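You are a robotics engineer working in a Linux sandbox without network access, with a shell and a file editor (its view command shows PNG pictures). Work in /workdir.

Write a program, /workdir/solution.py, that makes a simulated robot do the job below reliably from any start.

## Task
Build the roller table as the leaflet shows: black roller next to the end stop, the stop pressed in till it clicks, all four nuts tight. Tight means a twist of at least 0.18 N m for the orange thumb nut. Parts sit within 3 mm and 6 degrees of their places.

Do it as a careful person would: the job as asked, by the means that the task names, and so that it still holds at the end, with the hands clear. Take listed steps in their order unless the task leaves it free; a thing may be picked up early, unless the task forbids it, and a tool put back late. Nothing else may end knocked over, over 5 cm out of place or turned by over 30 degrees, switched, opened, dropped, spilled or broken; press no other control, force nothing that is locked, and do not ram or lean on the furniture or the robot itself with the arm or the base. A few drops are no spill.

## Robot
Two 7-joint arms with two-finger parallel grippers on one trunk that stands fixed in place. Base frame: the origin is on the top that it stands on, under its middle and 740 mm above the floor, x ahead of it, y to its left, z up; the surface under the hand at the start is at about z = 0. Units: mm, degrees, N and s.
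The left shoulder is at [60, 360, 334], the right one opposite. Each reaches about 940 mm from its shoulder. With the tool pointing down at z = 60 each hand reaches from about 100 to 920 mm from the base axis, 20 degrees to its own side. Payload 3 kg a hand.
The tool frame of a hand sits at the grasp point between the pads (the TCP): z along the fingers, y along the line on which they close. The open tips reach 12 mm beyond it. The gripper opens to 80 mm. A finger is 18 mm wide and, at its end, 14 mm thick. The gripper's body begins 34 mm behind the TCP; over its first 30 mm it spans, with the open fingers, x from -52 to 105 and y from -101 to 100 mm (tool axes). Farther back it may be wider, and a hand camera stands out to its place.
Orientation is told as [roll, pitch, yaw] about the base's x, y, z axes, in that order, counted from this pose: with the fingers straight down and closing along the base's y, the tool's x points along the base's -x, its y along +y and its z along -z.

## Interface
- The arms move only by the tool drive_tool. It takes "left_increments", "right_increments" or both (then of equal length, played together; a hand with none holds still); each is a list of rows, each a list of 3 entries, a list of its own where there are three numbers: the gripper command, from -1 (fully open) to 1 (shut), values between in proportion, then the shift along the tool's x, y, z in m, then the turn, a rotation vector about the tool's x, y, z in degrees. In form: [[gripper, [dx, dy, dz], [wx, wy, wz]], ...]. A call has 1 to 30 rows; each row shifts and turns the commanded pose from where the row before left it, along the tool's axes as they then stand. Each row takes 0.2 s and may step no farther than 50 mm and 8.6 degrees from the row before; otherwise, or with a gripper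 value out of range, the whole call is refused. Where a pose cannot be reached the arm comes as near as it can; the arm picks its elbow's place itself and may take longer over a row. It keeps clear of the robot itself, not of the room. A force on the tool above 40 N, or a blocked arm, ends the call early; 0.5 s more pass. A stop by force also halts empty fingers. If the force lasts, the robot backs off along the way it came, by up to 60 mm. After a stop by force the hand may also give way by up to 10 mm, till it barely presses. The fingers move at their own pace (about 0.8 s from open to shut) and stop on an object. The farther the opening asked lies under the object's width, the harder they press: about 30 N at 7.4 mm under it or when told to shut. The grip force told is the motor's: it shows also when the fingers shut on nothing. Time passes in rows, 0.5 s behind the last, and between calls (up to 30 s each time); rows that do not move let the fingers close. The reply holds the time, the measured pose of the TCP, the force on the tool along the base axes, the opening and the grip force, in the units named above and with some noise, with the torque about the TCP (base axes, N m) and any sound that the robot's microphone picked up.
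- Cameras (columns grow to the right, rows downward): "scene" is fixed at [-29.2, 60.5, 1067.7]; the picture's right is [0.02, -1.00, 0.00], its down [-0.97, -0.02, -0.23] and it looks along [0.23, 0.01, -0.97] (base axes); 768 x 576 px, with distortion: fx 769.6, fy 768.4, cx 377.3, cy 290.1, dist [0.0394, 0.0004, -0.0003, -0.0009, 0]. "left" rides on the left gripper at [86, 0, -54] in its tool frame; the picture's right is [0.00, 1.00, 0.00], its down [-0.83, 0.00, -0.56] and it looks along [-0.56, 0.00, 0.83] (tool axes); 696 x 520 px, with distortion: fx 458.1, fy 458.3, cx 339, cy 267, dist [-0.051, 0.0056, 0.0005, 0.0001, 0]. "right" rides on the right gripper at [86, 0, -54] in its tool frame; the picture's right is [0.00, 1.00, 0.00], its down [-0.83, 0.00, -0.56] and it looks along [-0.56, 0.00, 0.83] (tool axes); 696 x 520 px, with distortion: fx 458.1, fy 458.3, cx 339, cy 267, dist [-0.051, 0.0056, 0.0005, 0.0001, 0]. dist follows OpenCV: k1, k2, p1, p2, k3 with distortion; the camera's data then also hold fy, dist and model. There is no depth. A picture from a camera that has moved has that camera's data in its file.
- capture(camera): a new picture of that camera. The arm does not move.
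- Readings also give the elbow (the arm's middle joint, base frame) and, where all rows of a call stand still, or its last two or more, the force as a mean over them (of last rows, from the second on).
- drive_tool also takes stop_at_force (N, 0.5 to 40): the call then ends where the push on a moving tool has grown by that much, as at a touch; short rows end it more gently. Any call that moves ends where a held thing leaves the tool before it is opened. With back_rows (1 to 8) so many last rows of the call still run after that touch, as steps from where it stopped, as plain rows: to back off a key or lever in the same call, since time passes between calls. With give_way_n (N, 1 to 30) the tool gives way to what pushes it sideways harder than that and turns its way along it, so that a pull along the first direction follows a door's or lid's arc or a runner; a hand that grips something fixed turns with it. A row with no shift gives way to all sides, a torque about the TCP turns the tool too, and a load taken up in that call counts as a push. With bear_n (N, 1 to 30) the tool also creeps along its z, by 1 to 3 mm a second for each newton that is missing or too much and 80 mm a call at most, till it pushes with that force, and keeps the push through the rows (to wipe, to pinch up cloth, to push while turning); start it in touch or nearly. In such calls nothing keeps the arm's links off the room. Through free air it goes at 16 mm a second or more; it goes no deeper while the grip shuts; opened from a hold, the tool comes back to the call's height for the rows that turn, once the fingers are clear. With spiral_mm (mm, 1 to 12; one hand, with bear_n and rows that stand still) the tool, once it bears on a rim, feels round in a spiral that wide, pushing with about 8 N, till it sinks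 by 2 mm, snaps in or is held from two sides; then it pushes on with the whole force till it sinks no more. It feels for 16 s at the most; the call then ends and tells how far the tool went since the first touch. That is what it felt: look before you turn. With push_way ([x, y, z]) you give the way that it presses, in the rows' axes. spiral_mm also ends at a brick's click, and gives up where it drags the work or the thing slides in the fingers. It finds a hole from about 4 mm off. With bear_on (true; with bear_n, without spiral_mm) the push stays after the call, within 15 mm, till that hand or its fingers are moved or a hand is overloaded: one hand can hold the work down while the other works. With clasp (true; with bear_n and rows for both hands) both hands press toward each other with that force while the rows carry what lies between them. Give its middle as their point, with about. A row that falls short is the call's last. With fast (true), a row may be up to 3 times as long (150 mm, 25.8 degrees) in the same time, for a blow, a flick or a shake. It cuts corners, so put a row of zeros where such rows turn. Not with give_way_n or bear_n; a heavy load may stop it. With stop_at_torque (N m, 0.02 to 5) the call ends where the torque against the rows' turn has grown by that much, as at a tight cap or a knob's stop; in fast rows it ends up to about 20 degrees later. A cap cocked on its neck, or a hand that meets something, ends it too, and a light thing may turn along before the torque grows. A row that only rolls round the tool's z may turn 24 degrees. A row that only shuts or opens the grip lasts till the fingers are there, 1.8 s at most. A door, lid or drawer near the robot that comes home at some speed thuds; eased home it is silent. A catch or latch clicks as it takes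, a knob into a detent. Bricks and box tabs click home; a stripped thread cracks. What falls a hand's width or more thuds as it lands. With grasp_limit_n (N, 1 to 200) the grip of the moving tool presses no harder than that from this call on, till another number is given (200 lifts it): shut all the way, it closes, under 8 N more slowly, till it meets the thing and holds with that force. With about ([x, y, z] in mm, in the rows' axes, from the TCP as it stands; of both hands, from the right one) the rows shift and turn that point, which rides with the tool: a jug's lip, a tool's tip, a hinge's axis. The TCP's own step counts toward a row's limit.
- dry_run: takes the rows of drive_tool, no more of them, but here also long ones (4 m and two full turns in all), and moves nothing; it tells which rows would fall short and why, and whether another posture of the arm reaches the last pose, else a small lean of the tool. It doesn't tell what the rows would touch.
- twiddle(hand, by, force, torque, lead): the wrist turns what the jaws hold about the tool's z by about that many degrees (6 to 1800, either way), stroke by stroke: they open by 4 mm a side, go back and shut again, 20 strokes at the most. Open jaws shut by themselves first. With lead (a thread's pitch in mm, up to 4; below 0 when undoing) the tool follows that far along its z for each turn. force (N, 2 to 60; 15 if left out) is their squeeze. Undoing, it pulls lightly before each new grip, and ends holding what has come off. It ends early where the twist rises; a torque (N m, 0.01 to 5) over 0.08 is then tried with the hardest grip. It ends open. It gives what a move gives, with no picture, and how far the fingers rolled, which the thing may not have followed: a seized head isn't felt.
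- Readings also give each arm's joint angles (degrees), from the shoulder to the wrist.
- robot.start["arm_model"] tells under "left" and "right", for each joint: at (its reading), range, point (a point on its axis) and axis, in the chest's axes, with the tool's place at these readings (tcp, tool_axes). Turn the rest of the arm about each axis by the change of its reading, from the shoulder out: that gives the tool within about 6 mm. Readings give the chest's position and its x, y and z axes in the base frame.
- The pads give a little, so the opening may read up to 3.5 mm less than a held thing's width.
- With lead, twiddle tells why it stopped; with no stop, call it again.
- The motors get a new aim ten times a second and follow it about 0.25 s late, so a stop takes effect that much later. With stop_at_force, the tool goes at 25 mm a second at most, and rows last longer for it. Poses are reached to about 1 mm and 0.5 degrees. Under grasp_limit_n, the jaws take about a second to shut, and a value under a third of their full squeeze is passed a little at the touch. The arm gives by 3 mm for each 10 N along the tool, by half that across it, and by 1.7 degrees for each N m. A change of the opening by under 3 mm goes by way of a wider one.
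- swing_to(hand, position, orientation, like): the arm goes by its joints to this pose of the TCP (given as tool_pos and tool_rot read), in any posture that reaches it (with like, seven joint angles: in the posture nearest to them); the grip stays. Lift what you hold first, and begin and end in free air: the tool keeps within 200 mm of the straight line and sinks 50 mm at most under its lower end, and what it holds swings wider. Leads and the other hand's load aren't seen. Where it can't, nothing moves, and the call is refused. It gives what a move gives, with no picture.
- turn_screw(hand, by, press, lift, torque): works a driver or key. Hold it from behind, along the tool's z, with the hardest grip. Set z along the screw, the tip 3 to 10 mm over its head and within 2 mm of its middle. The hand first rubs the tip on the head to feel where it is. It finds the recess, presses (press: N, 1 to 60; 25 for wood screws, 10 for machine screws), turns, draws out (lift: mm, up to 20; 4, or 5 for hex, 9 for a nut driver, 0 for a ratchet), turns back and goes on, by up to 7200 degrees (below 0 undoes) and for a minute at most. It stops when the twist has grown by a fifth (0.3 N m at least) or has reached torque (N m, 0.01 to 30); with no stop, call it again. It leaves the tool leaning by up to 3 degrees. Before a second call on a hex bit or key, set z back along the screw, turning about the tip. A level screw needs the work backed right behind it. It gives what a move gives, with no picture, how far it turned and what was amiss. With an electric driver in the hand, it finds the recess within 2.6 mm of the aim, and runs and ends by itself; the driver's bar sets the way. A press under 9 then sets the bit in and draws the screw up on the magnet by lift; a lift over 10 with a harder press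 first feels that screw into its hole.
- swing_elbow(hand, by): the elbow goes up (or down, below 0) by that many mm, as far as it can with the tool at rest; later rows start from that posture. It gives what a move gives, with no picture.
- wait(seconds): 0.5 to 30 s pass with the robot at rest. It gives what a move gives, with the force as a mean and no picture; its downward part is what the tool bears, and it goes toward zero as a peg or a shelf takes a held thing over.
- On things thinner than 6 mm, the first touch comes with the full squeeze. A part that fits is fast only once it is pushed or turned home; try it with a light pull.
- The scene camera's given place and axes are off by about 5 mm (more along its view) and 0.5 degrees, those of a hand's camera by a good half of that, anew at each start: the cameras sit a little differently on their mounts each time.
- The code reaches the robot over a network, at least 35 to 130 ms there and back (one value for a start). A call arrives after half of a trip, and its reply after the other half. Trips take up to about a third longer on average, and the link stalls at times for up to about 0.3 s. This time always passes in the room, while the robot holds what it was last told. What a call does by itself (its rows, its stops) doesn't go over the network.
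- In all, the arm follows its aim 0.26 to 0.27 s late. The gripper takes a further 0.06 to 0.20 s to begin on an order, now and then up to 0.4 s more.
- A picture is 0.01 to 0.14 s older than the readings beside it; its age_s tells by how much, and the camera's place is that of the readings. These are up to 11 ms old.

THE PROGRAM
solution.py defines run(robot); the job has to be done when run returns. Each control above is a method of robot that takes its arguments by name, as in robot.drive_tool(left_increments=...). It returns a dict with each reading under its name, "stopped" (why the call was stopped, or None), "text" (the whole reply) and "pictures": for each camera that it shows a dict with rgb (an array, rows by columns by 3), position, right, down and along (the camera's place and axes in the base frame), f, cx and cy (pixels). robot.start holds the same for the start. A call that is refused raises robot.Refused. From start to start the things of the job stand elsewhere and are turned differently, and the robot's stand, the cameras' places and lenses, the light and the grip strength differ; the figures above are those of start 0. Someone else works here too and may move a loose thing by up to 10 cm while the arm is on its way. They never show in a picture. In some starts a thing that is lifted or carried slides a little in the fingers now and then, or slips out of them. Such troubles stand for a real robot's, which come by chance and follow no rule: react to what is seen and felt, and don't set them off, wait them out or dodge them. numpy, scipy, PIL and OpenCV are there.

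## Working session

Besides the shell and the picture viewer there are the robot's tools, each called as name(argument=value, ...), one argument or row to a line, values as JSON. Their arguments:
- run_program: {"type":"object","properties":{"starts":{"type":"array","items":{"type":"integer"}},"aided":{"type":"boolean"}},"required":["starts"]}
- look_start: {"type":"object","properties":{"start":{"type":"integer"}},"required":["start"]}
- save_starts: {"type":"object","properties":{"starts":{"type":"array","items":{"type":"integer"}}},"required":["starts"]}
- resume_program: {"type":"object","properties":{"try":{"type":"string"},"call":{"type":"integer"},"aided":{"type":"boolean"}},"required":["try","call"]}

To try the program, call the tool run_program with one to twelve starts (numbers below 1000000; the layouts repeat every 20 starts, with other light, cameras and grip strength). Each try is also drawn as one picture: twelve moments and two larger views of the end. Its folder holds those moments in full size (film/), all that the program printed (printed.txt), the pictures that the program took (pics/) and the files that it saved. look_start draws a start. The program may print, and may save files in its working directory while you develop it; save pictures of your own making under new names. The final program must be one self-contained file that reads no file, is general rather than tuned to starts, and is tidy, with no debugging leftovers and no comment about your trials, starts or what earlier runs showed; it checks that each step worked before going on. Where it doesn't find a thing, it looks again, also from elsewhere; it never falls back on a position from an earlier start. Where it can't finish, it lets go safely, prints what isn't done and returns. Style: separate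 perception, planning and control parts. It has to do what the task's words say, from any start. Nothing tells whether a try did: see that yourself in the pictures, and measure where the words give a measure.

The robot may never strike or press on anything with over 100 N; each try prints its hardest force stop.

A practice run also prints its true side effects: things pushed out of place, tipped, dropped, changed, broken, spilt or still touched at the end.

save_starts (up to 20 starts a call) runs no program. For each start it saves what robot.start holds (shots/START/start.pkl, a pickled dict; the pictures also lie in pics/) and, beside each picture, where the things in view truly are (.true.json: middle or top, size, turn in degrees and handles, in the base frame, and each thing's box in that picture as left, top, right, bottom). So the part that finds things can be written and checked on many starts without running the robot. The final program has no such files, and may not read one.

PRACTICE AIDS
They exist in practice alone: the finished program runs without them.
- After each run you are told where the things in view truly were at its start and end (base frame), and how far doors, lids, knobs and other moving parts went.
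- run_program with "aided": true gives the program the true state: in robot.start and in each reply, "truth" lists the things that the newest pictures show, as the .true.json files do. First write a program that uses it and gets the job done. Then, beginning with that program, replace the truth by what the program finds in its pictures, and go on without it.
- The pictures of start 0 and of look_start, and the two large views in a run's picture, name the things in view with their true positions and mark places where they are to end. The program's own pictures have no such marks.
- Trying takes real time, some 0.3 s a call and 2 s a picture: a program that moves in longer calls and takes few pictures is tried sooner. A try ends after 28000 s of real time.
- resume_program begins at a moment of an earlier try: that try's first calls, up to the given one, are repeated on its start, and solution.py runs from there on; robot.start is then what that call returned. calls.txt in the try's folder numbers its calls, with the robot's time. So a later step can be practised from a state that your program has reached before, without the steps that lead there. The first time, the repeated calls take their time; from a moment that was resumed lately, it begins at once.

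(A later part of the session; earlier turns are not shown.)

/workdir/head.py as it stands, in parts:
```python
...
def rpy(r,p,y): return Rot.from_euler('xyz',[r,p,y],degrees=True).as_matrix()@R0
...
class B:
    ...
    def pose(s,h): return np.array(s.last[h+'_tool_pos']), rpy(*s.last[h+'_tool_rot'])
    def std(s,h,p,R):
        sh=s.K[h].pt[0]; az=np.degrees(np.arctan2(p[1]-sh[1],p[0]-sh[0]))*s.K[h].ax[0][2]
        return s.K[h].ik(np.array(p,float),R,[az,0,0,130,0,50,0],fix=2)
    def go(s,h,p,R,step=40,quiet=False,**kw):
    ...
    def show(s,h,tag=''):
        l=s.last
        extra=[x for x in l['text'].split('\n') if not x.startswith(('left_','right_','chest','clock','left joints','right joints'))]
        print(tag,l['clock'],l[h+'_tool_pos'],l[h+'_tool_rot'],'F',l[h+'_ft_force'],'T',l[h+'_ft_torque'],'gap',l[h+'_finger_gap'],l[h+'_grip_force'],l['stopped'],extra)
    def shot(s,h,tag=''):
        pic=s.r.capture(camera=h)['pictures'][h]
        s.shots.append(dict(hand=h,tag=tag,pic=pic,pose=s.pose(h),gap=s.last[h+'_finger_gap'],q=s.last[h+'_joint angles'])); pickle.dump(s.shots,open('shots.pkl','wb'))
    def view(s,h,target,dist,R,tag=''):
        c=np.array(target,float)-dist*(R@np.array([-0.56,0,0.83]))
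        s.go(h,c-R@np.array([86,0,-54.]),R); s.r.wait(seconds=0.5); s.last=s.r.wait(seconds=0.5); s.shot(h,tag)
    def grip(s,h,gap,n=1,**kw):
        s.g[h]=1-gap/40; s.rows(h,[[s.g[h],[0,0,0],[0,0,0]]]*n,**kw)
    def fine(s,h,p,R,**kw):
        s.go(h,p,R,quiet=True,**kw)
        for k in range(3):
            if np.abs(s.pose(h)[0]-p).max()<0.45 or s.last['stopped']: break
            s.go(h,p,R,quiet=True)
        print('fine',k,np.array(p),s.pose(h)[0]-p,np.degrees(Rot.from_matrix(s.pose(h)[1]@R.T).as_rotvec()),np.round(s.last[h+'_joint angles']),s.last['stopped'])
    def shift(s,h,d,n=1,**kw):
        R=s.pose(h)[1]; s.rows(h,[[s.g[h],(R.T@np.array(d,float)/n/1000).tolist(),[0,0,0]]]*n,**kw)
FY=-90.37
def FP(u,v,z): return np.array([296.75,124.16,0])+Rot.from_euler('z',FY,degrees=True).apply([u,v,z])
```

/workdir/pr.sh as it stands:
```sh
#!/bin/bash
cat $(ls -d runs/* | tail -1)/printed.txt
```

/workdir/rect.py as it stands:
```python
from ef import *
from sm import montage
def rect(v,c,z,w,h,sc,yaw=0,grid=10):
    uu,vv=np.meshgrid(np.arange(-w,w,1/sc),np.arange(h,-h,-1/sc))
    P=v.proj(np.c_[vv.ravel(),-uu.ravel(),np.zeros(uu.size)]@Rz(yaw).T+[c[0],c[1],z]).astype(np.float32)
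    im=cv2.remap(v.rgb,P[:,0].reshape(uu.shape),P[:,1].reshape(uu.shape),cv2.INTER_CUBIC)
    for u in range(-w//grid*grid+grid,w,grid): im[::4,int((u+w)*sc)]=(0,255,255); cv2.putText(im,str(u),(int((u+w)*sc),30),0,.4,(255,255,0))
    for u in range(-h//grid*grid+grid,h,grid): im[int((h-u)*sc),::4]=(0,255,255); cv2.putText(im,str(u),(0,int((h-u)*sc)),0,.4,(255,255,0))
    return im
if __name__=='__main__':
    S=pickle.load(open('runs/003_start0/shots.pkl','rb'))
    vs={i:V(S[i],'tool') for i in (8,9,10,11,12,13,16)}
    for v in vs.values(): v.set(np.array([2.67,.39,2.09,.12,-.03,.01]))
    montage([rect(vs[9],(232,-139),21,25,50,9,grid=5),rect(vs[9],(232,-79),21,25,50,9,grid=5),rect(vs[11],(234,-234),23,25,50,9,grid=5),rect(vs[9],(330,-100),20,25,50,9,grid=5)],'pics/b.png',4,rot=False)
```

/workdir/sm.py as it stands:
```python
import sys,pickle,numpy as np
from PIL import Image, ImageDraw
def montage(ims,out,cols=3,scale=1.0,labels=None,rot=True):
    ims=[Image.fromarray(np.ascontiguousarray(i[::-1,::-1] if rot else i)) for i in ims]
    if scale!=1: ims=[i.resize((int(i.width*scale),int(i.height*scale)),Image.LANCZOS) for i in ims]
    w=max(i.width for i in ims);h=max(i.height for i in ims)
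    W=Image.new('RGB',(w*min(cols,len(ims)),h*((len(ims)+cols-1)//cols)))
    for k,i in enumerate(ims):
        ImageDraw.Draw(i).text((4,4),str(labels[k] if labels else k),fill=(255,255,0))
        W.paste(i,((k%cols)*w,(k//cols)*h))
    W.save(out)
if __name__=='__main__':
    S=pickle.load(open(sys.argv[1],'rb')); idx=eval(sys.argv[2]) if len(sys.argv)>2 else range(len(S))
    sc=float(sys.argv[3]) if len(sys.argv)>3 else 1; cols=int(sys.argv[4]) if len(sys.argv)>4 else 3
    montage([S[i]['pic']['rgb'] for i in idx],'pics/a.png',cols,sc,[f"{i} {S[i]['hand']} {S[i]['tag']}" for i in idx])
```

View /workdir/pics/b.png

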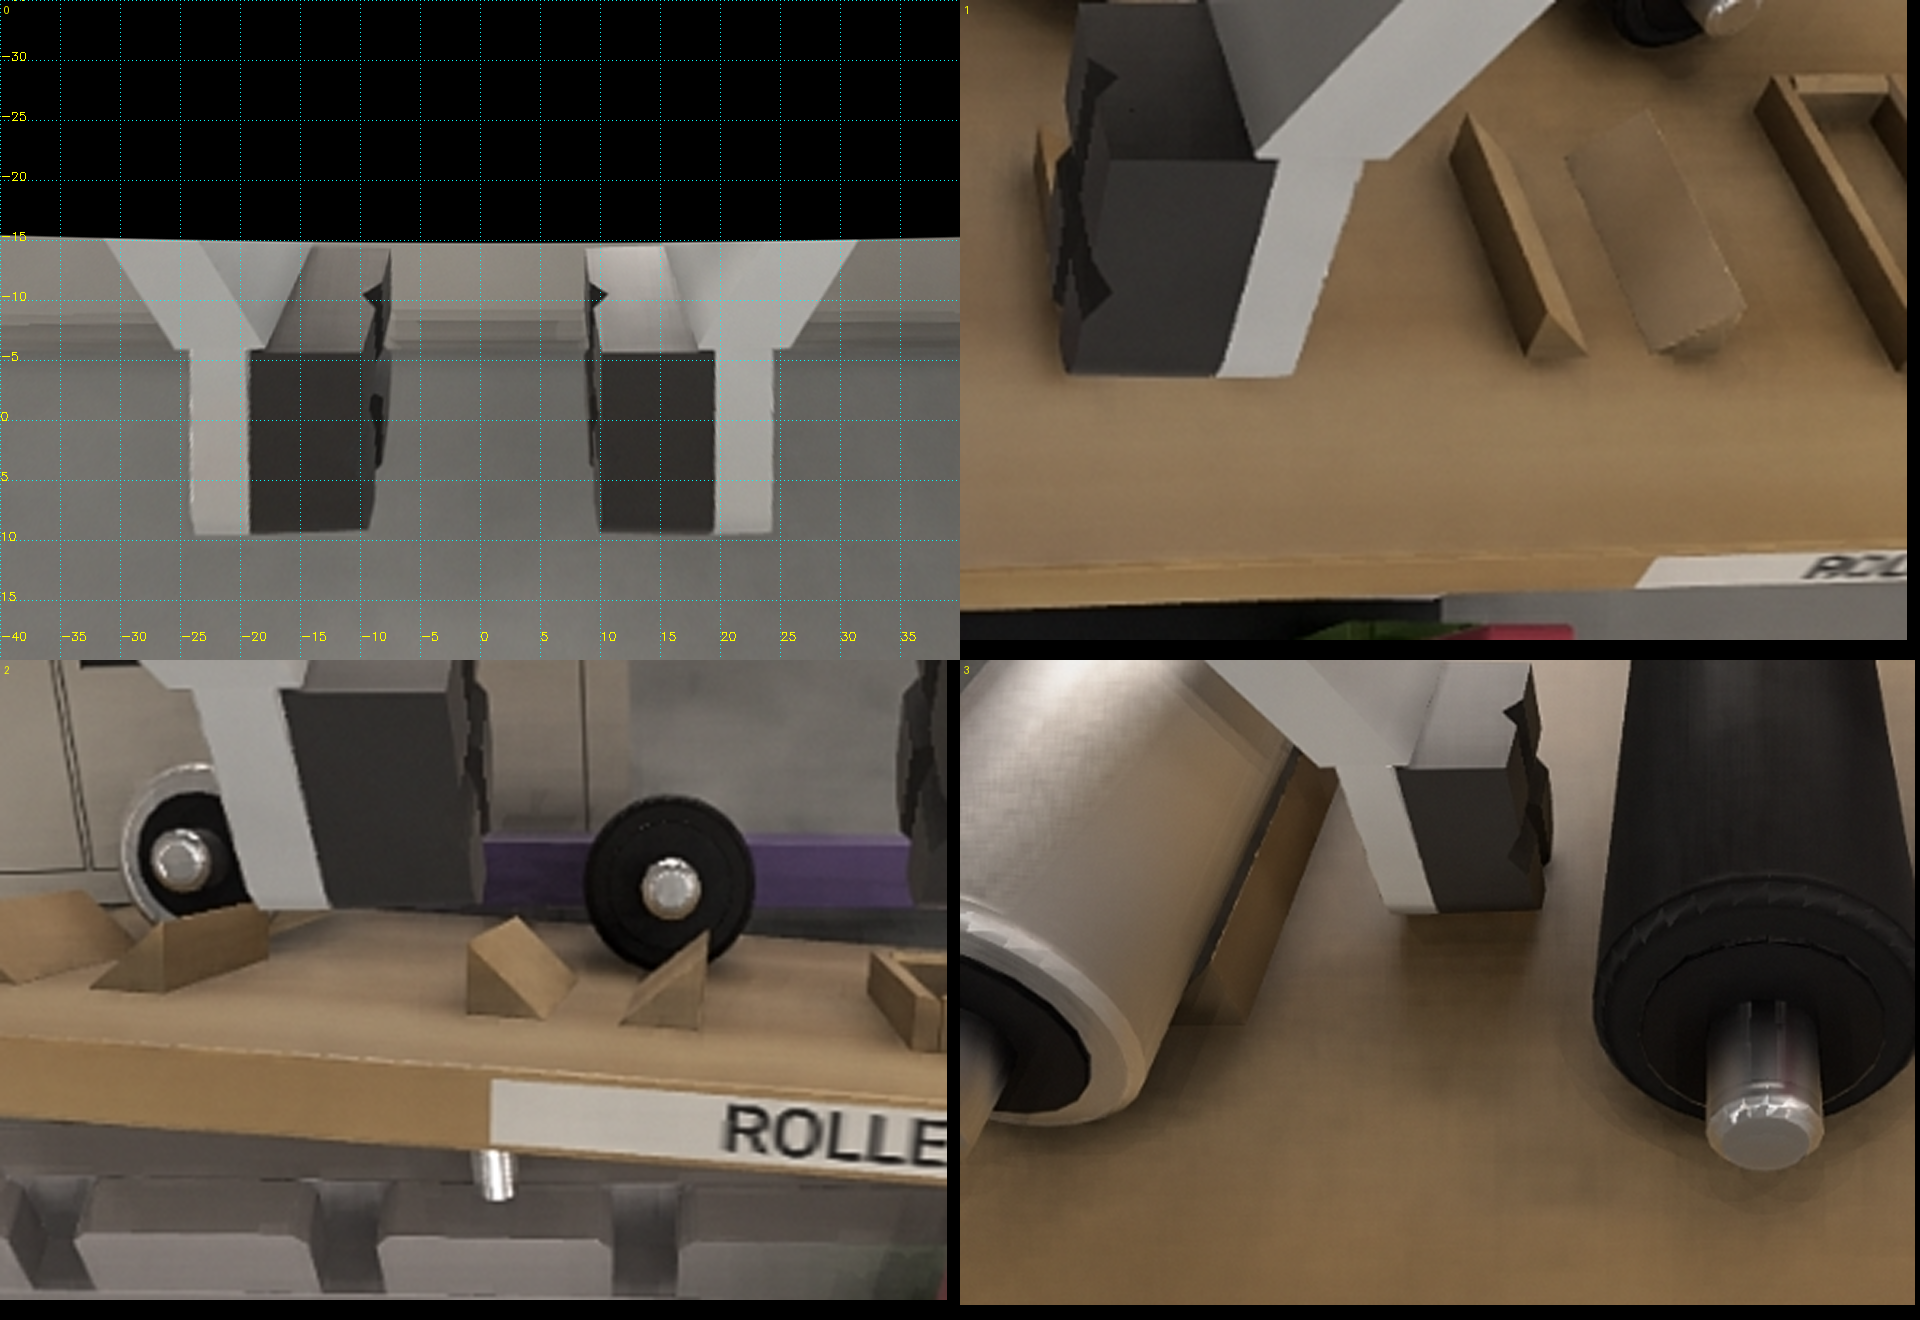

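```bash
cd /workdir; python3 - <<'EOF'
s=open('head.py').read()
s=s.replace("""        extra=[x for x in l['text'].split('\\n') if not x.startswith(('left_','right_','chest','clock','left joints','right joints'))]""","""        extra=[x for x in l['text'].split('\\n') if not x.startswith(('left_','right_','chest','clock','left joints','right joints','stops so far','stopped in'))]""")
s=s.replace("l['stopped'],extra)","(l['stopped'] or '')[:70],extra)")
open('head.py','w').write(s)
EOF
cp head.py solution.py; cat >> solution.py <<'EOF'
def run(robot):
    b=B(robot); h='left'
    b.go('right',[380,-600,300],rpy(0,0,-30))
    p,R=b.pose(h); b.go(h,[p[0],p[1],360],R); b.go(h,[450,100,340],R)
    b.go(h,[300,-120,150],R); V=rpy(0,0,-0.37)
    print('STOP'); b.grip(h,36)
    b.go(h,[234,-185,90],V); b.fine(h,[234,-185,50],V); b.grip(h,0)
    b.shift(h,[0,0,60],3)
    b.go(h,FP(126.5,0,110),V); b.fine(h,FP(126.5,0,89),V)
    b.shift(h,[0,0,-30],15,stop_at_force=20); b.shot(h,'in'); b.grip(h,30); b.shift(h,[0,0,50],2)
    print('BLACK'); b.grip(h,42)
    b.go(h,[232,-139,100],V); b.fine(h,[232,-139,29.3],V); b.grip(h,0); b.shot(h,'held'); b.shift(h,[0,0,80],3)
    L=rpy(-12,0,-0.37); off=L@np.array([0,0,-8.])
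    b.go(h,FP(84.5,0,95)+off,L); b.fine(h,FP(84.5,0,58)+off,L); b.shot(h,'over')
    b.shift(h,[0,0,-22],11,stop_at_force=5); b.shot(h,'touch'); b.grip(h,29); b.shift(h,[0,8,50],2); b.shot(h,'out')
    print('SILVER'); b.grip(h,42)
    b.go(h,[232,-79,110],V); b.fine(h,[232,-79,29.3],V); b.grip(h,0); b.shot(h,'held'); b.shift(h,[0,0,80],3)
    b.go(h,FP(44.5,0,110),V); b.fine(h,FP(44.5,0,66),V); b.shot(h,'over')
    b.shift(h,[0,0,-22],11,stop_at_force=5); b.shot(h,'touch'); b.grip(h,28.5); b.shift(h,[0,0,50],2); b.shot(h,'out')
    T=rpy(0,30,-0.37)
    for k,c in enumerate([(270,345),(270,409),(270.5,473),(271,537)]):
        print('TILT'); b.grip(h,42)
        b.go(h,[300,200,110],T,quiet=True); b.go(h,[*c,100],T);  b.fine(h,[*c,32],T); b.grip(h,0); k or b.shot(h,'held'); b.shift(h,[10,0,80],3)
        b.go(h,FP(4.5-40*k,0,110),T); b.fine(h,FP(4.5-40*k,0,69),T); k or b.shot(h,'over')
        b.shift(h,[0,0,-22],11,stop_at_force=5); b.shot(h,'touch'); b.grip(h,28.5); b.shift(h,[0,0,50],2)
    b.view(h,FP(0,0,45),260,rpy(0,34,0),'end')
    print('RAIL'); b.grip(h,40); W=rpy(0,0,-90)
    b.go(h,[330,-176,120],W); b.fine(h,[330.5,-176,22.5],W); b.grip(h,0); b.shot(h,'held'); b.shift(h,[0,0,90],3)
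    W=rpy(0,0,FY)
    b.go(h,FP(-19.5,-44,112),W); b.fine(h,FP(-19.5,-44,90),W); b.shot(h,'over')
    b.shift(h,[0,0,-30],15,stop_at_force=6); b.shot(h,'touch'); b.grip(h,28.5); b.shift(h,[0,0,50],2); b.shot(h,'out')
    print('NUT'); b.grip(h,42)
    b.go(h,[280,0,130],V);b.go(h,[262,-234,100],V); b.fine(h,[262,-234,22],V); b.grip(h,0); b.shot(h,'held'); b.shift(h,[0,0,90],3)
    b.go(h,FP(64.5,-44,112),V); b.fine(h,FP(64.5,-44,90),V); b.shot(h,'over')
    b.shift(h,[0,0,-12],12,stop_at_force=4); b.shot(h,'touch')
    for k in range(4):
        b.last=robot.twiddle(hand=h,by=1080,force=15,torque=0.25,lead=1.0); b.show(h); print(b.last[h+'_joint angles'],[k for k in b.last if not k.startswith(('left','right'))])
    b.shot(h,'tw')
EOF
```

```text
(no output)
```

run_program(
  starts=[0],
)

```text
start 0: the program ran to its end; ended at 324 s after 162 calls; force stops 1, the hardest at 40 N; side effects: none; picture: runs/005_start0/film.png
truly, at the start (base frame, mm): roller table frame middle [297.0, 126.0, 36.0], turned -90.0 degrees; silver roller middle [271.0, 537.0, 21.0], turned -90.0 degrees; silver roller middle [270.0, 473.0, 21.0], turned -90.0 degrees; silver roller middle [270.0, 409.0, 21.0], turned -90.0 degrees; silver roller middle [270.0, 345.0, 21.0], turned -90.0 degrees; silver roller middle [232.0, -79.0, 21.0], turned -90.0 degrees; black brake roller middle [232.0, -139.0, 21.0], turned -90.0 degrees; purple guide rail middle [336.0, 441.0, 14.0], turned -90.0 degrees; purple guide rail middle [330.0, -180.0, 14.0], turned -90.0 degrees; orange thumb nut middle [206.0, -234.0, 16.0], turned -90.0 degrees; orange thumb nut middle [206.0, -289.0, 16.0], turned -90.0 degrees; orange thumb nut middle [262.0, -234.0, 16.0], turned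 -90.0 degrees; orange thumb nut middle [262.0, -289.0, 16.0], turned -90.0 degrees; pink end stop middle [234.0, -185.0, 33.0], turned -90.0 degrees; leaflet middle [513.0, 252.0, 133.0], turned -93.0 degrees; right parts board of the roller table middle [264.0, -179.0, 8.0], turned -90.0 degrees
truly, at the end (base frame, mm): roller table frame middle [295.0, 124.0, 36.0], turned -91.0 degrees; silver roller middle [297.0, 238.0, 41.0], turned -91.0 degrees; silver roller middle [297.0, 198.0, 41.0], turned -91.0 degrees; silver roller middle [297.0, 158.0, 41.0], turned -91.0 degrees; silver roller middle [296.0, 118.0, 41.0], turned -91.0 degrees; silver roller middle [296.0, 78.0, 41.0], turned -91.0 degrees; black brake roller middle [293.0, 38.0, 41.0], turned -91.0 degrees; purple guide rail middle [336.0, 441.0, 14.0], turned -90.0 degrees; purple guide rail middle [251.0, 139.0, 56.0], turned -91.0 degrees; orange thumb nut middle [206.0, -234.0, 16.0], turned -90.0 degrees; orange thumb nut middle [206.0, -289.0, 16.0], turned -90.0 degrees; orange thumb nut middle [277.0, 59.0, 48.0], turned 166.0 degrees; orange thumb nut middle [262.0, -289.0, 16.0], turned -90.0 degrees; pink end stop middle [294.0, -4.0, 55.0], turned -91.0 degrees; right parts board of the roller table middle [264.0, -179.0, 8.0], turned -90.0 degrees; green cloth middle [458.0, -706.0, 15.0]
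162. 111.  15.  39.  61.] [ 71.  32.   0. 110.  -0.  38.  71.]
fine 0 [ 262 -234   22] [-0.2  0.2 -0.4] [ 0.    0.1  -0.03] [-84. -46. 155. 106.  32.  35.  51.] None
 171.9 [262.3, -233.7, 21.7] [-0.4, 0.0, -0.4] F [0.3, 0.3, -0.6] T [0.01, 0.03, -0.01] gap 25.3 29.9  []
 173.6 [262.8, -233.8, 84.8] [-0.4, 0.0, -0.4] F [0.3, 0.1, 0.0] T [0.0, -0.03, -0.03] gap 25.3 29.9  ['left hand out of reach, approached as far as the arm can: row 3 (row 3: the arm would meet the other arm; short by 28.0 mm and 0.0 degrees)']
go left [252.  60. 112.] err [-1.13 -0.65  0.3 ] [ 0.3   0.1  -0.13] None [-65.   6. 118. 164. -17.  21.  69.] [ 57.  -3.   0. 164.  -0.  19.  57.]
fine 2 [252.33  59.95  90.  ] [-0.63  0.45  0.4 ] [0.   0.1  0.07] [-56.  -4. 116. 164.  13.  15.  48.] None
 182.0 [252.5, 59.5, 84.2] [0.0, 0.1, -0.2] F [0.0, -1.9, 0.4] T [-0.06, -0.01, -0.02] gap 25.3 29.8 stopped in row 9 (left hand): the force on the tool changed by as much []
 205.2 [251.5, 59.0, 81.2] [-0.3, 0.2, -60.0] F [0.1, -0.4, 0.6] T [0.01, -0.02, 0.04] gap 5.3 15.3 the grip shut on nothing ['fingers rolled: 240.0', 'strokes: 2', 'stopped: the grip shut on nothing']
[-46.3, -13.3, 113.9, 160.7, 42.4, 18.6, -32.7] ['stopped', 'text', 'clock', 'chest position', 'chest axes', 'fingers rolled', 'strokes', 'pictures']
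 268.2 [251.8, 57.8, 81.0] [0.6, -0.4, 118.9] F [0.7, -0.6, 0.3] T [0.02, 0.0, 0.0] gap 12.5 0.1  ['fingers rolled: 1080.0', 'strokes: 7']
[-69.7, -6.3, 132.3, 162.3, 20.8, 14.8, -198.5] ['stopped', 'text', 'clock', 'chest position', 'chest axes', 'fingers rolled', 'strokes', 'pictures']
 322.0 [251.2, 58.0, 83.5] [-0.2, 0.1, -51.4] F [-0.6, -0.1, 0.6] T [-0.03, 0.0, 0.01] gap 0.0 23.5 the force on the tool passed its limit at 40 N (the readings are from  ['stopped: the force on the tool passed its limit at 40 N (the readings are from after the stop); the commanded pose is now the measured one', 'fingers rolled: 710.0', 'strokes: 5']
[-34.0, -25.5, 105.3, 158.2, 61.3, 28.5, -36.6] ['stopped', 'text', 'clock', 'chest position', 'chest axes', 'stops so far', 'fingers rolled', 'strokes', 'pictures']
 324.1 [251.2, 58.0, 83.7] [-0.2, 0.1, -51.4] F [-0.1, -0.7, -0.2] T [0.0, -0.03, -0.01] gap 0.0 23.2 the jaws are shut, and hold nothing ['fingers rolled: 0.0', 'strokes: 0', 'stopped: the jaws are shut, and hold nothing']
[-33.9, -25.5, 105.2, 158.2, 61.3, 28.5, -36.6] ['stopped', 'text', 'clock', 'chest position', 'chest axes', 'stops so far', 'fingers rolled', 'strokes', 'pictures']
```

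```bash
cd /workdir; ./pr.sh | cut -c1-420 | grep -v '^go' | head -n -8; python3 sm.py $(ls -d runs/* | tail -1)/shots.pkl "range(24)" 0.48 6
```

```text
STOP
 10.6 [300.1, -120.7, 152.6] [0.0, 0.0, 0.0] F [-0.2, -0.4, -0.9] T [0.01, 0.02, 0.0] gap 35.8 0.1  []
fine 0 [ 234 -185   50] [0.  0.1 0. ] [ 0.1  -0.   -0.03] [ 48.  34.  23. 120. -26.  30.  90.] None
 14.6 [234.0, -184.9, 50.1] [0.1, 0.0, -0.4] F [-1.0, -0.5, 0.3] T [-0.01, 0.04, -0.01] gap 11.4 29.5  []
 15.8 [233.8, -185.0, 109.7] [0.1, 0.1, -0.4] F [-0.5, -0.3, 0.2] T [-0.02, 0.0, -0.04] gap 11.4 29.9  []
fine 0 [295.93  -2.34  89.  ] [-0.03 -0.36  0.3 ] [ 0.1  -0.   -0.03] [ 28.  12.  26. 150. -15.  21.  67.] None
 21.4 [295.3, -2.7, 72.0] [0.2, 0.1, -0.4] F [-1.0, 4.9, 3.5] T [0.05, 0.02, -0.06] gap 11.4 30.1 stopped in row 13 (left hand): the force on the tool changed by as muc ['heard: snap']
 22.9 [295.2, -2.7, 71.9] [0.1, 0.1, -0.4] F [0.4, 0.3, 1.4] T [0.01, 0.0, 0.05] gap 29.5 0.0  []
 23.9 [294.9, -3.9, 121.4] [-0.1, -0.1, -0.4] F [-0.6, 0.8, 0.9] T [-0.02, 0.0, -0.01] gap 29.5 0.1  []
BLACK
 24.9 [294.9, -4.1, 121.3] [0.0, -0.1, -0.4] F [0.1, 0.1, 0.7] T [0.0, -0.01, -0.02] gap 41.6 0.0  []
fine 0 [ 232.  -139.    29.3] [-0.1 -0.4  0.4] [-0.3   0.1  -0.03] [ 47.  32.  20. 129. -28.  23.  90.] None
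 28.9 [231.9, -139.2, 29.5] [-0.3, 0.1, -0.4] F [0.2, 1.0, -0.2] T [0.0, 0.01, -0.03] gap 23.9 30.1  []
 30.1 [232.8, -139.0, 109.0] [-0.2, 0.2, -0.4] F [0.0, -0.1, -0.7] T [-0.01, 0.0, 0.0] gap 23.9 30.2  []
fine 2 [296.22  41.33  65.83] [ 0.08  0.47 -0.63] [ 0.1   0.4  -0.13] [ 15.  15.  35. 161.   6.  -1.  42.] None
 39.4 [295.3, 41.5, 49.1] [-11.9, 0.3, -0.5] F [-0.4, -0.5, 2.1] T [0.0, -0.05, 0.02] gap 23.9 30.4 stopped in row 10 (left hand): the force on the tool changed by as muc []
 40.7 [295.3, 41.5, 49.0] [-11.9, 0.3, -0.5] F [-0.1, 0.7, -0.4] T [-0.03, 0.0, -0.04] gap 28.9 0.1  []
 41.7 [295.4, 49.6, 99.2] [-11.9, 0.2, -0.5] F [-0.2, 0.3, -0.2] T [0.02, -0.03, 0.02] gap 28.9 0.0  []
SILVER
 42.8 [295.5, 49.6, 99.0] [-11.9, 0.3, -0.5] F [0.4, 0.0, 0.1] T [-0.01, -0.03, 0.01] gap 41.8 0.2  []
fine 2 [232.  -79.   29.3] [-0.3 -0.6 -0.7] [ 0.3  -0.   -0.33] [ 42.  28.  22. 139. -33.  18.  92.] None
 49.8 [231.5, -79.3, 28.8] [0.0, 0.0, -0.7] F [-0.6, 0.2, -0.5] T [0.01, -0.02, 0.0] gap 24.0 30.0  []
 51.1 [231.6, -78.6, 108.4] [0.1, 0.1, -0.7] F [0.7, 0.1, -1.0] T [0.01, -0.01, 0.03] gap 24.0 29.8  []
fine 2 [296.46  79.66  66.  ] [ 0.34 -0.76  1.  ] [-0.1  -0.2  -0.43] [ 19.   9.  26. 160. -21.  12.  64.] None
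 59.1 [296.8, 79.2, 48.5] [-0.1, -0.2, -0.8] F [-0.8, -0.1, -0.4] T [-0.04, 0.0, 0.05] gap 24.0 30.7 stopped in row 11 (left hand): the force on the tool changed by as muc []
 60.2 [297.0, 79.3, 48.4] [0.0, -0.2, -0.7] F [0.9, 3.8, -0.3] T [0.04, 0.03, 0.04] gap 28.3 0.0  []
 61.2 [296.5, 78.7, 98.7] [-0.1, -0.2, -0.7] F [0.7, 0.1, -0.4] T [0.01, 0.01, 0.01] gap 28.9 0.1  []
TILT
 62.4 [296.8, 78.7, 98.5] [0.0, -0.2, -0.8] F [-0.4, -0.5, -0.5] T [-0.01, -0.07, -0.01] gap 41.8 0.1  []
fine 2 [270 345  32] [ 0.1 -0.4  0.4] [-0.09 -0.1  -0.28] [-10.   9.  12. 167.  -2.  34.   3.] None
 69.9 [270.1, 344.7, 32.4] [-0.1, 29.9, -0.4] F [0.5, 1.1, 0.9] T [0.01, 0.02, 0.02] gap 23.9 29.8  []
 71.2 [279.4, 344.7, 112.7] [-0.1, 29.9, -0.4] F [0.3, -0.1, -0.9] T [0.03, -0.03, 0.0] gap 23.9 30.2  []
fine 1 [296.72 119.66  69.  ] [-0.22  0.44 -0.1 ] [-0.17  0.1  -0.03] [ 10.  12.  27. 151.  18.  44.  22.] None
 77.6 [297.5, 119.3, 52.2] [-0.2, 30.2, -0.5] F [-0.5, 1.1, 0.9] T [0.01, 0.08, -0.03] gap 23.8 30.4 stopped in row 11 (left hand): the force on the tool changed by as muc []
 78.7 [297.5, 119.8, 52.1] [-0.2, 30.2, -0.5] F [-0.1, 0.4, 0.5] T [-0.01, 0.02, -0.01] gap 28.7 0.1  []
 79.7 [296.7, 120.1, 102.4] [-0.2, 30.0, -0.5] F [-0.3, -0.5, 0.5] T [0.0, -0.02, 0.01] gap 28.7 0.1  []
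TILT
 80.7 [297.0, 119.8, 102.3] [-0.2, 30.1, -0.5] F [0.7, -0.3, 0.8] T [0.01, 0.01, 0.01] gap 41.6 0.0  []
fine 2 [270 409  32] [-0.6 -0.3 -0.1] [ 0.17 -0.1  -0.13] [-16.   9.   4. 167. -12.  34.  -0.] None
 88.6 [269.5, 408.8, 32.0] [0.2, 29.9, -0.4] F [-0.2, 0.5, -0.2] T [0.01, -0.01, -0.01] gap 23.8 30.0  []
 89.8 [280.0, 409.1, 112.4] [0.1, 29.9, -0.4] F [0.9, -0.5, -1.7] T [0.0, -0.01, 0.0] gap 23.8 30.1  []
fine 2 [296.98 159.66  69.  ] [-0.18  0.64 -1.1 ] [0.17 0.4  0.37] [  9.  10.  24. 154.  17.  44.  18.] None
 98.2 [297.0, 159.1, 51.7] [0.1, 30.4, -0.3] F [-0.2, 0.0, 0.1] T [0.03, -0.03, -0.04] gap 23.8 30.2 stopped in row 11 (left hand): the force on the tool changed by as muc []
 99.7 [297.0, 160.2, 51.7] [0.1, 30.4, -0.3] F [0.8, -0.1, -0.1] T [-0.01, -0.01, -0.01] gap 28.9 0.1  []
 100.7 [296.3, 160.2, 101.9] [0.1, 30.2, -0.3] F [-0.6, 1.2, -0.2] T [-0.04, -0.03, 0.03] gap 28.9 0.1  []
TILT
 102.1 [296.3, 160.2, 101.9] [0.1, 30.3, -0.3] F [-0.2, -0.3, 0.0] T [0.02, 0.01, 0.0] gap 41.9 0.1  []
fine 2 [270.5 473.   32. ] [0.1 0.9 0.3] [-0.   -0.2  -0.03] [-21.  11.  -3. 164. -20.  35.  -5.] None
 110.2 [270.6, 473.9, 32.1] [0.0, 29.8, -0.4] F [0.6, -0.2, -0.4] T [-0.01, 0.0, 0.01] gap 23.7 30.0  []
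 111.4 [280.4, 473.0, 113.1] [0.0, 29.8, -0.3] F [0.4, 0.7, 0.0] T [-0.02, -0.02, -0.02] gap 23.7 30.0  []
fine 2 [297.24 199.66  69.  ] [ 0.36 -0.16 -0.3 ] [-0.   -0.2   0.07] [  8.   7.  20. 158.  16.  44.  13.] None
 119.6 [297.9, 198.7, 52.4] [-0.1, 29.6, -0.5] F [-0.1, -0.4, 0.2] T [0.01, 0.01, 0.0] gap 23.7 30.1 stopped in row 11 (left hand): the force on the tool changed by as muc []
 121.1 [298.2, 199.5, 52.1] [0.5, 30.1, -0.3] F [0.7, 0.4, 0.0] T [-0.01, 0.01, 0.02] gap 29.2 0.0  []
 122.1 [297.4, 200.3, 103.3] [0.5, 29.9, -0.2] F [-0.2, 0.6, -0.3] T [0.01, 0.03, -0.01] gap 29.2 0.1  []
TILT
 123.1 [297.4, 200.3, 103.1] [0.5, 30.0, -0.2] F [-0.4, 0.3, -0.1] T [-0.05, -0.01, 0.03] gap 41.9 0.1  []
fine 1 [271 537  32] [0.1 0.1 0.3] [ 0.08 -0.3  -0.18] [-24.  13. -10. 159. -25.  36. -11.] None
 129.4 [271.2, 537.1, 32.3] [0.1, 29.7, -0.5] F [-0.3, -0.2, -0.1] T [0.01, -0.01, -0.01] gap 23.9 30.6  []
 130.6 [281.4, 537.0, 113.3] [0.1, 29.8, -0.5] F [-0.3, -0.7, -0.6] T [-0.01, 0.02, -0.03] gap 23.9 30.3  []
fine 2 [297.5  239.66  69.  ] [0.2  0.14 0.1 ] [-0.35  0.1   0.17] [  6.   5.  16. 160.  14.  44.   9.] None
 137.2 [297.9, 239.6, 62.0] [-0.5, 30.1, -0.4] F [0.4, -2.2, 0.0] T [-0.02, 0.02, 0.09] gap 23.9 30.5 stopped in row 6 (left hand): the force on the tool changed by as much []
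 138.6 [297.7, 240.4, 61.7] [-0.4, 30.1, -0.4] F [0.0, -0.2, -0.2] T [-0.01, 0.0, 0.0] gap 28.6 0.0  []
 139.6 [296.5, 240.4, 112.6] [-0.5, 30.0, -0.4] F [0.2, -0.1, 0.4] T [0.0, -0.02, 0.0] gap 28.6 0.1  []
RAIL
 144.4 [339.4, 122.7, 212.0] [0.3, 34.0, 0.0] F [0.5, 0.5, 0.7] T [0.05, -0.02, -0.01] gap 39.8 0.0  []
fine 2 [ 330.5 -176.    22.5] [-0.4  0.2  0.3] [-0.2  0.2 -0.3] [ 39.  42.  23. 113. -30.  31.  -8.] None
 151.5 [330.1, -175.8, 22.8] [-0.2, -0.2, -90.3] F [0.5, 0.9, 0.6] T [0.05, -0.01, 0.02] gap 17.4 29.7  []
 152.8 [330.5, -174.2, 111.4] [-0.3, -0.2, -90.2] F [0.3, 0.0, 0.2] T [0.03, 0.03, 0.0] gap 17.4 30.1  []
fine 1 [252.88 143.94  90.  ] [-0.28  0.16  0.4 ] [ 0.1   0.1  -0.03] [  4. -10.  55. 174.  34.  14. -64.] None
 158.8 [253.5, 143.2, 84.5] [-0.1, -0.2, -90.4] F [-0.9, -1.0, -0.4] T [0.01, 0.03, 0.01] gap 17.4 30.3 stopped in row 5 (left hand): the force on the tool changed by as much []
 160.4 [253.3, 144.1, 84.4] [-0.1, 0.3, -90.4] F [0.7, -0.5, 1.2] T [0.07, 0.01, 0.01] gap 28.3 0.0  []
 161.4 [253.4, 143.9, 136.0] [0.1, 0.0, -90.4] F [0.4, -0.2, 0.2] T [0.0, 0.0, 0.02] gap 28.3 0.2  []
NUT
 162.5 [253.3, 143.9, 135.8] [0.0, 0.1, -90.4] F [-0.3, -0.5, 0.3] T [0.0, -0.02, 0.01] gap 42.3 0.0  []
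fine 0 [ 262 -234   22] [-0.2  0.2 -0.4] [ 0.    0.1  -0.03] [-84. -46. 155. 106.  32.  35.  51.] None
 171.9 [262.3, -233.7, 21.7] [-0.4, 0.0, -0.4] F [0.3, 0.3, -0.6] T [0.01, 0.03, -0.01] gap 25.3 29.9  []
 173.6 [262.8, -233.8, 84.8] [-0.4, 0.0, -0.4] F [0.3, 0.1, 0.0] T [0.0, -0.03, -0.03] gap 25.3 29.9  ['left hand out of reach, approached as far as the arm can: row 3 (row 3: the arm would meet the other arm; short by 28.0 mm and 0.0 degrees)']
fine 2 [252.33  59.95  90.  ] [-0.63  0.45  0.4 ] [0.   0.1  0.07] [-56.  -4. 116. 164.  13.  15.  48.] None
 182.0 [252.5, 59.5, 84.2] [0.0, 0.1, -0.2] F [0.0, -1.9, 0.4] T [-0.06, -0.01, -0.02] gap 25.3 29.8 stopped in row 9 (left hand): the force on the tool changed by as much []
```

View /workdir/pics/a.png

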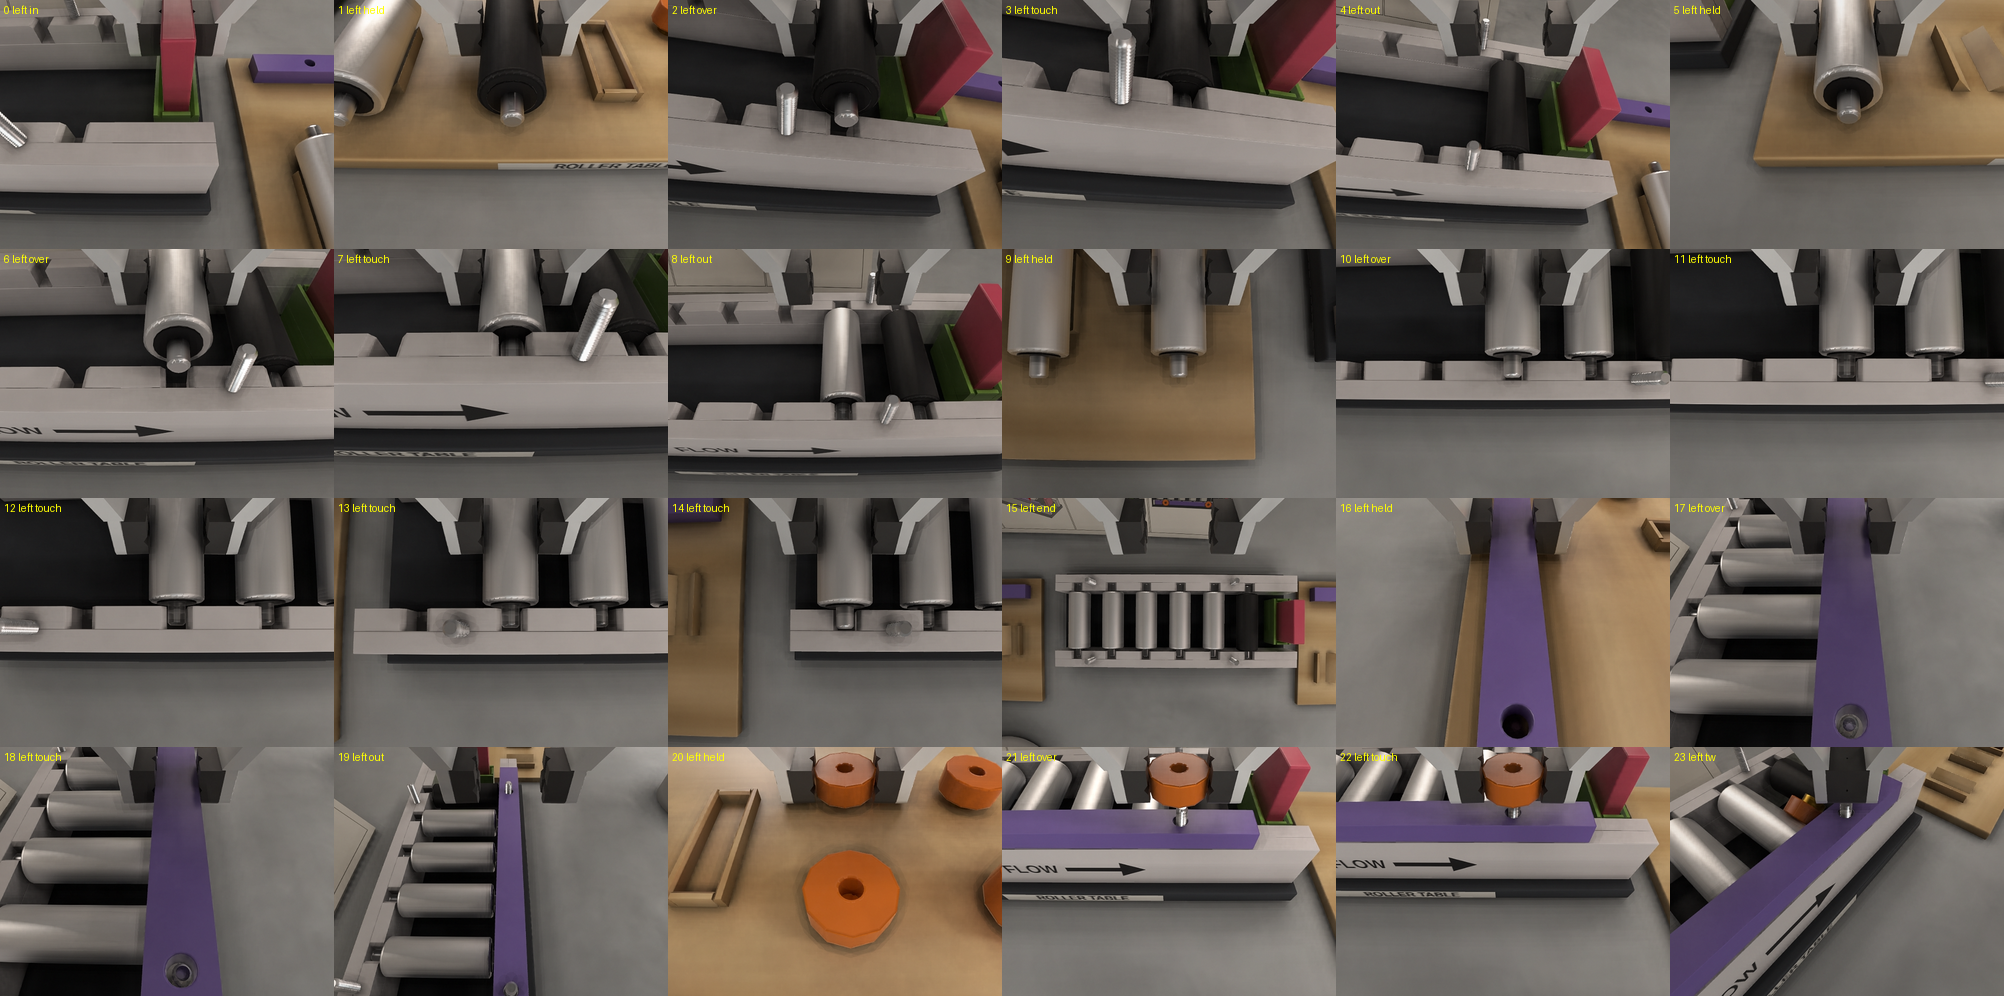

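```bash
cd /workdir; python3 - <<'EOF'
from rect import *
S=pickle.load(open('runs/005_start0/shots.pkl','rb'))
def c(i,x,y,w=200,h=170): return cv2.resize(S[i]['pic']['rgb'][::-1,::-1][y:y+h,x:x+w],None,fx=3.3,fy=3.3,interpolation=cv2.INTER_CUBIC)
montage([c(20,270,0),c(21,270,0),c(22,270,0),c(23,200,20),c(17,270,350),c(18,270,350)],'pics/b.png',3,rot=False)
EOF
```

```text
(no output)
```

View /workdir/pics/b.png

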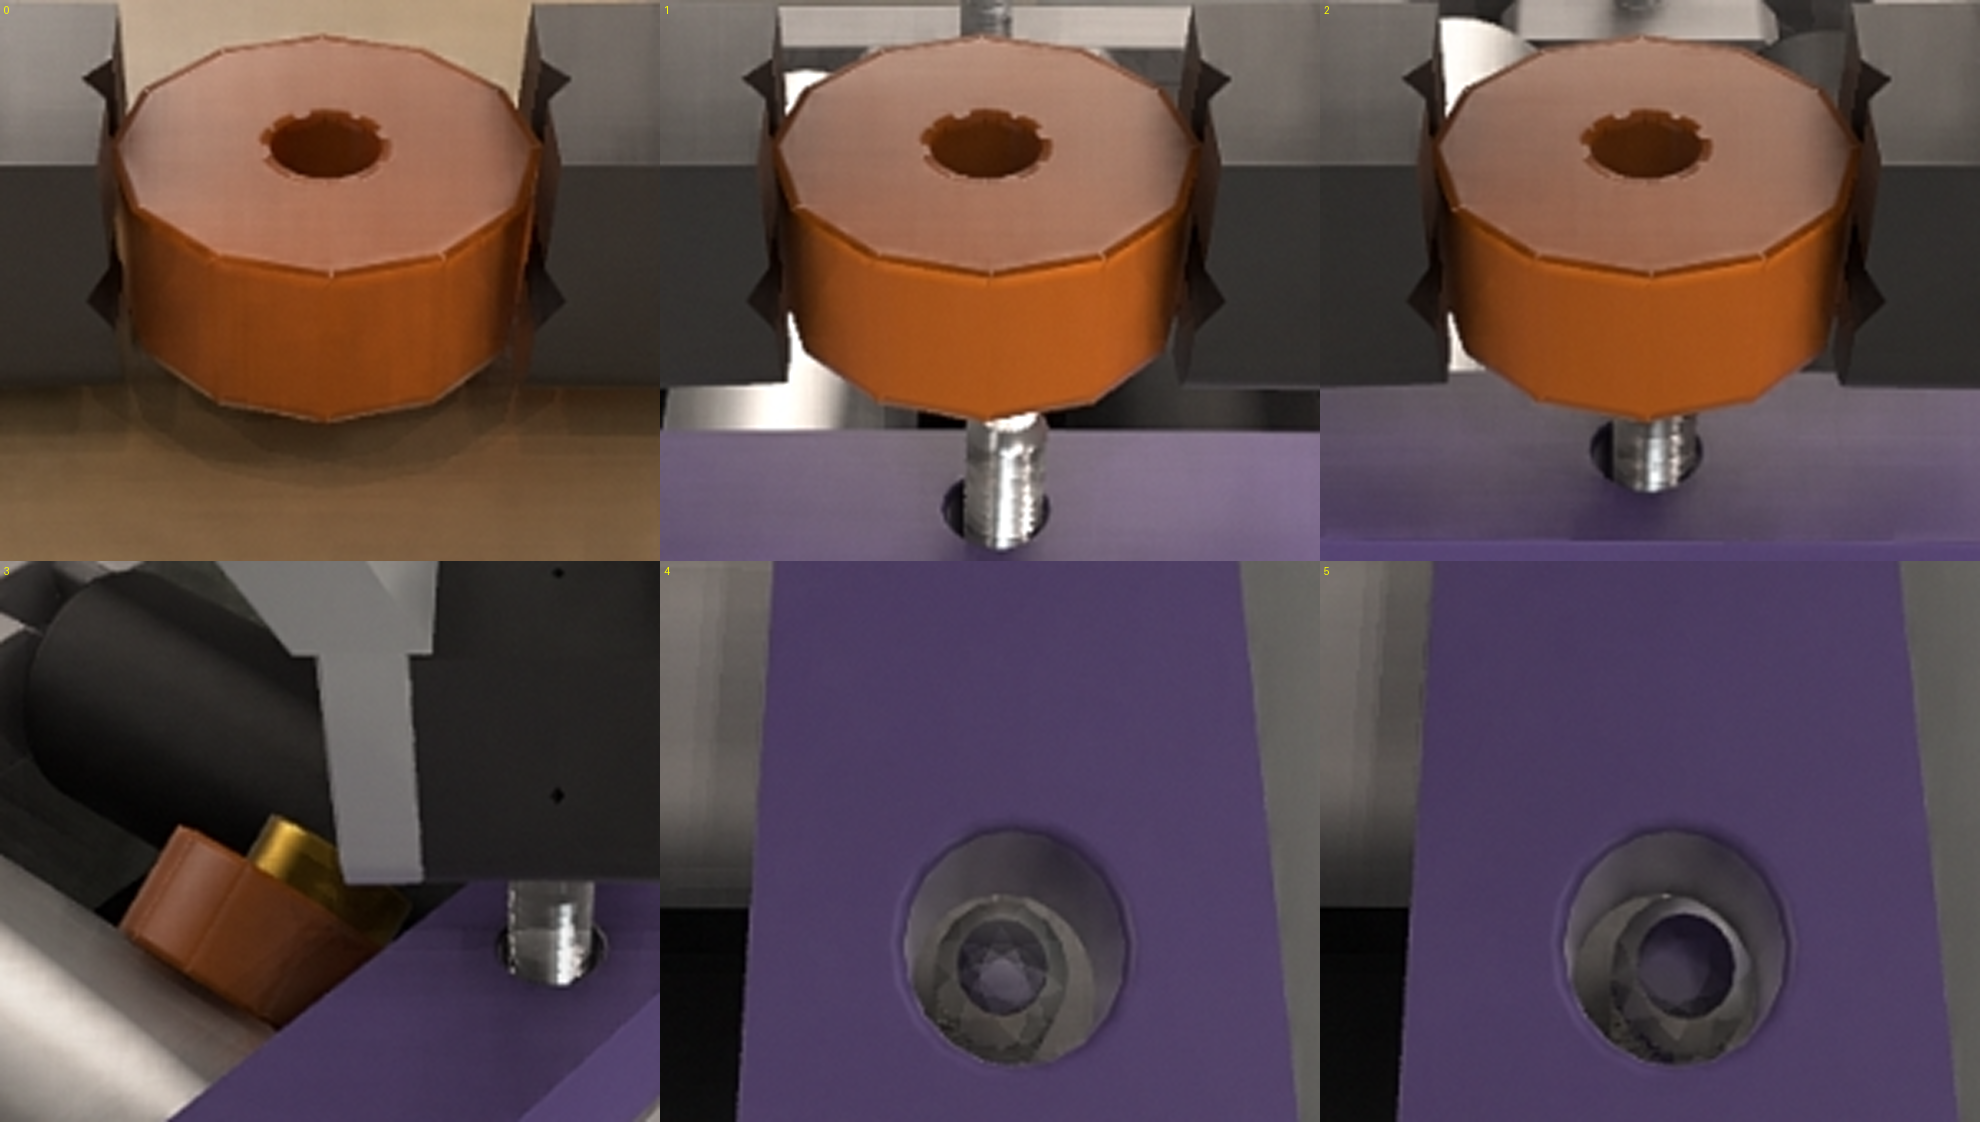

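```bash
cd /workdir; cp head.py solution.py; cat >> solution.py <<'EOF'
def run(robot):
    b=B(robot); h='right'
    b.go('left',[450,480,340],rpy(0,0,0))
    b.go(h,[400,-100,200],rpy(0,0,0))
    c=np.array([300.,60,130]); b.last=robot.swing_to(hand=h,position=c.tolist(),orientation=[0,0,0],like=b.std(h,c,rpy(0,0,0)).tolist()); b.show(h); print(b.last[h+'_joint angles'])
    rng=np.random.default_rng(1); log=[]; R=rpy(0,0,0)
    def step(d,n=1,w=0,**kw):
        nonlocal c,R
        d=np.array(d,float); c=c+d
        b.last=robot.drive_tool(**{h+'_increments':[[-1,(R.T@d/n/1000).tolist(),[0,0,0]]]*n+[[-1,[0,0,0],[0,0,0]]]*w},**kw)
        print(c,np.array(b.last[h+'_tool_pos'])-c,b.last[h+'_tool_rot'],b.last[h+'_joint angles'],b.last['clock'])
    for k in range(8): step([0.25,0,0])
    for k in range(8): step([0,0.25,0])
    for k in range(4): step([-0.25,0,0])
    print('vertical')
    for k in range(4): step([0,0,-5],5)
    for k in range(3): step([0,0,-5],5,stop_at_force=5)
    for k in range(3): step([0,0,20],1)
    print('random')
    for k in range(8): step(rng.uniform(-8,8,3),1,2)
    r=robot.dry_run(right_increments=[[-1,[0,-0.2,0],[0,0,0]],[-1,[0.1,-0.15,0.1],[0,0,0]],[-1,[0,0,-0.1],[0,0,0]]]); print(r)
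    b.go(h,[260,-150,110],rpy(0,0,0))
    b.go(h,[330,-100,150],rpy(0,0,0)); print(b.last[h+'_elbow'])
    b.last=robot.swing_elbow(hand=h,by=200); b.show(h); print(b.last[h+'_joint angles'],b.last[h+'_elbow'])
    b.go(h,[280,-260,100],rpy(0,35,0));b.go(h,[205,-286,60],rpy(0,35,27)); b.show(h)
    b.go(h,[330,-200,150],rpy(0,20,0))
    b.go(h,[300,-700,330],rpy(0,0,-50)); h='left'
    b.go(h,[350,100,340],rpy(0,0,0));b.go(h,[260,-150,150],rpy(0,0,0)); b.go(h,[261,-286,110],rpy(0,0,0));b.show(h); b.go(h,[205,-286,70],rpy(0,0,0)); b.show(h)
EOF
```

```text
(no output)
```

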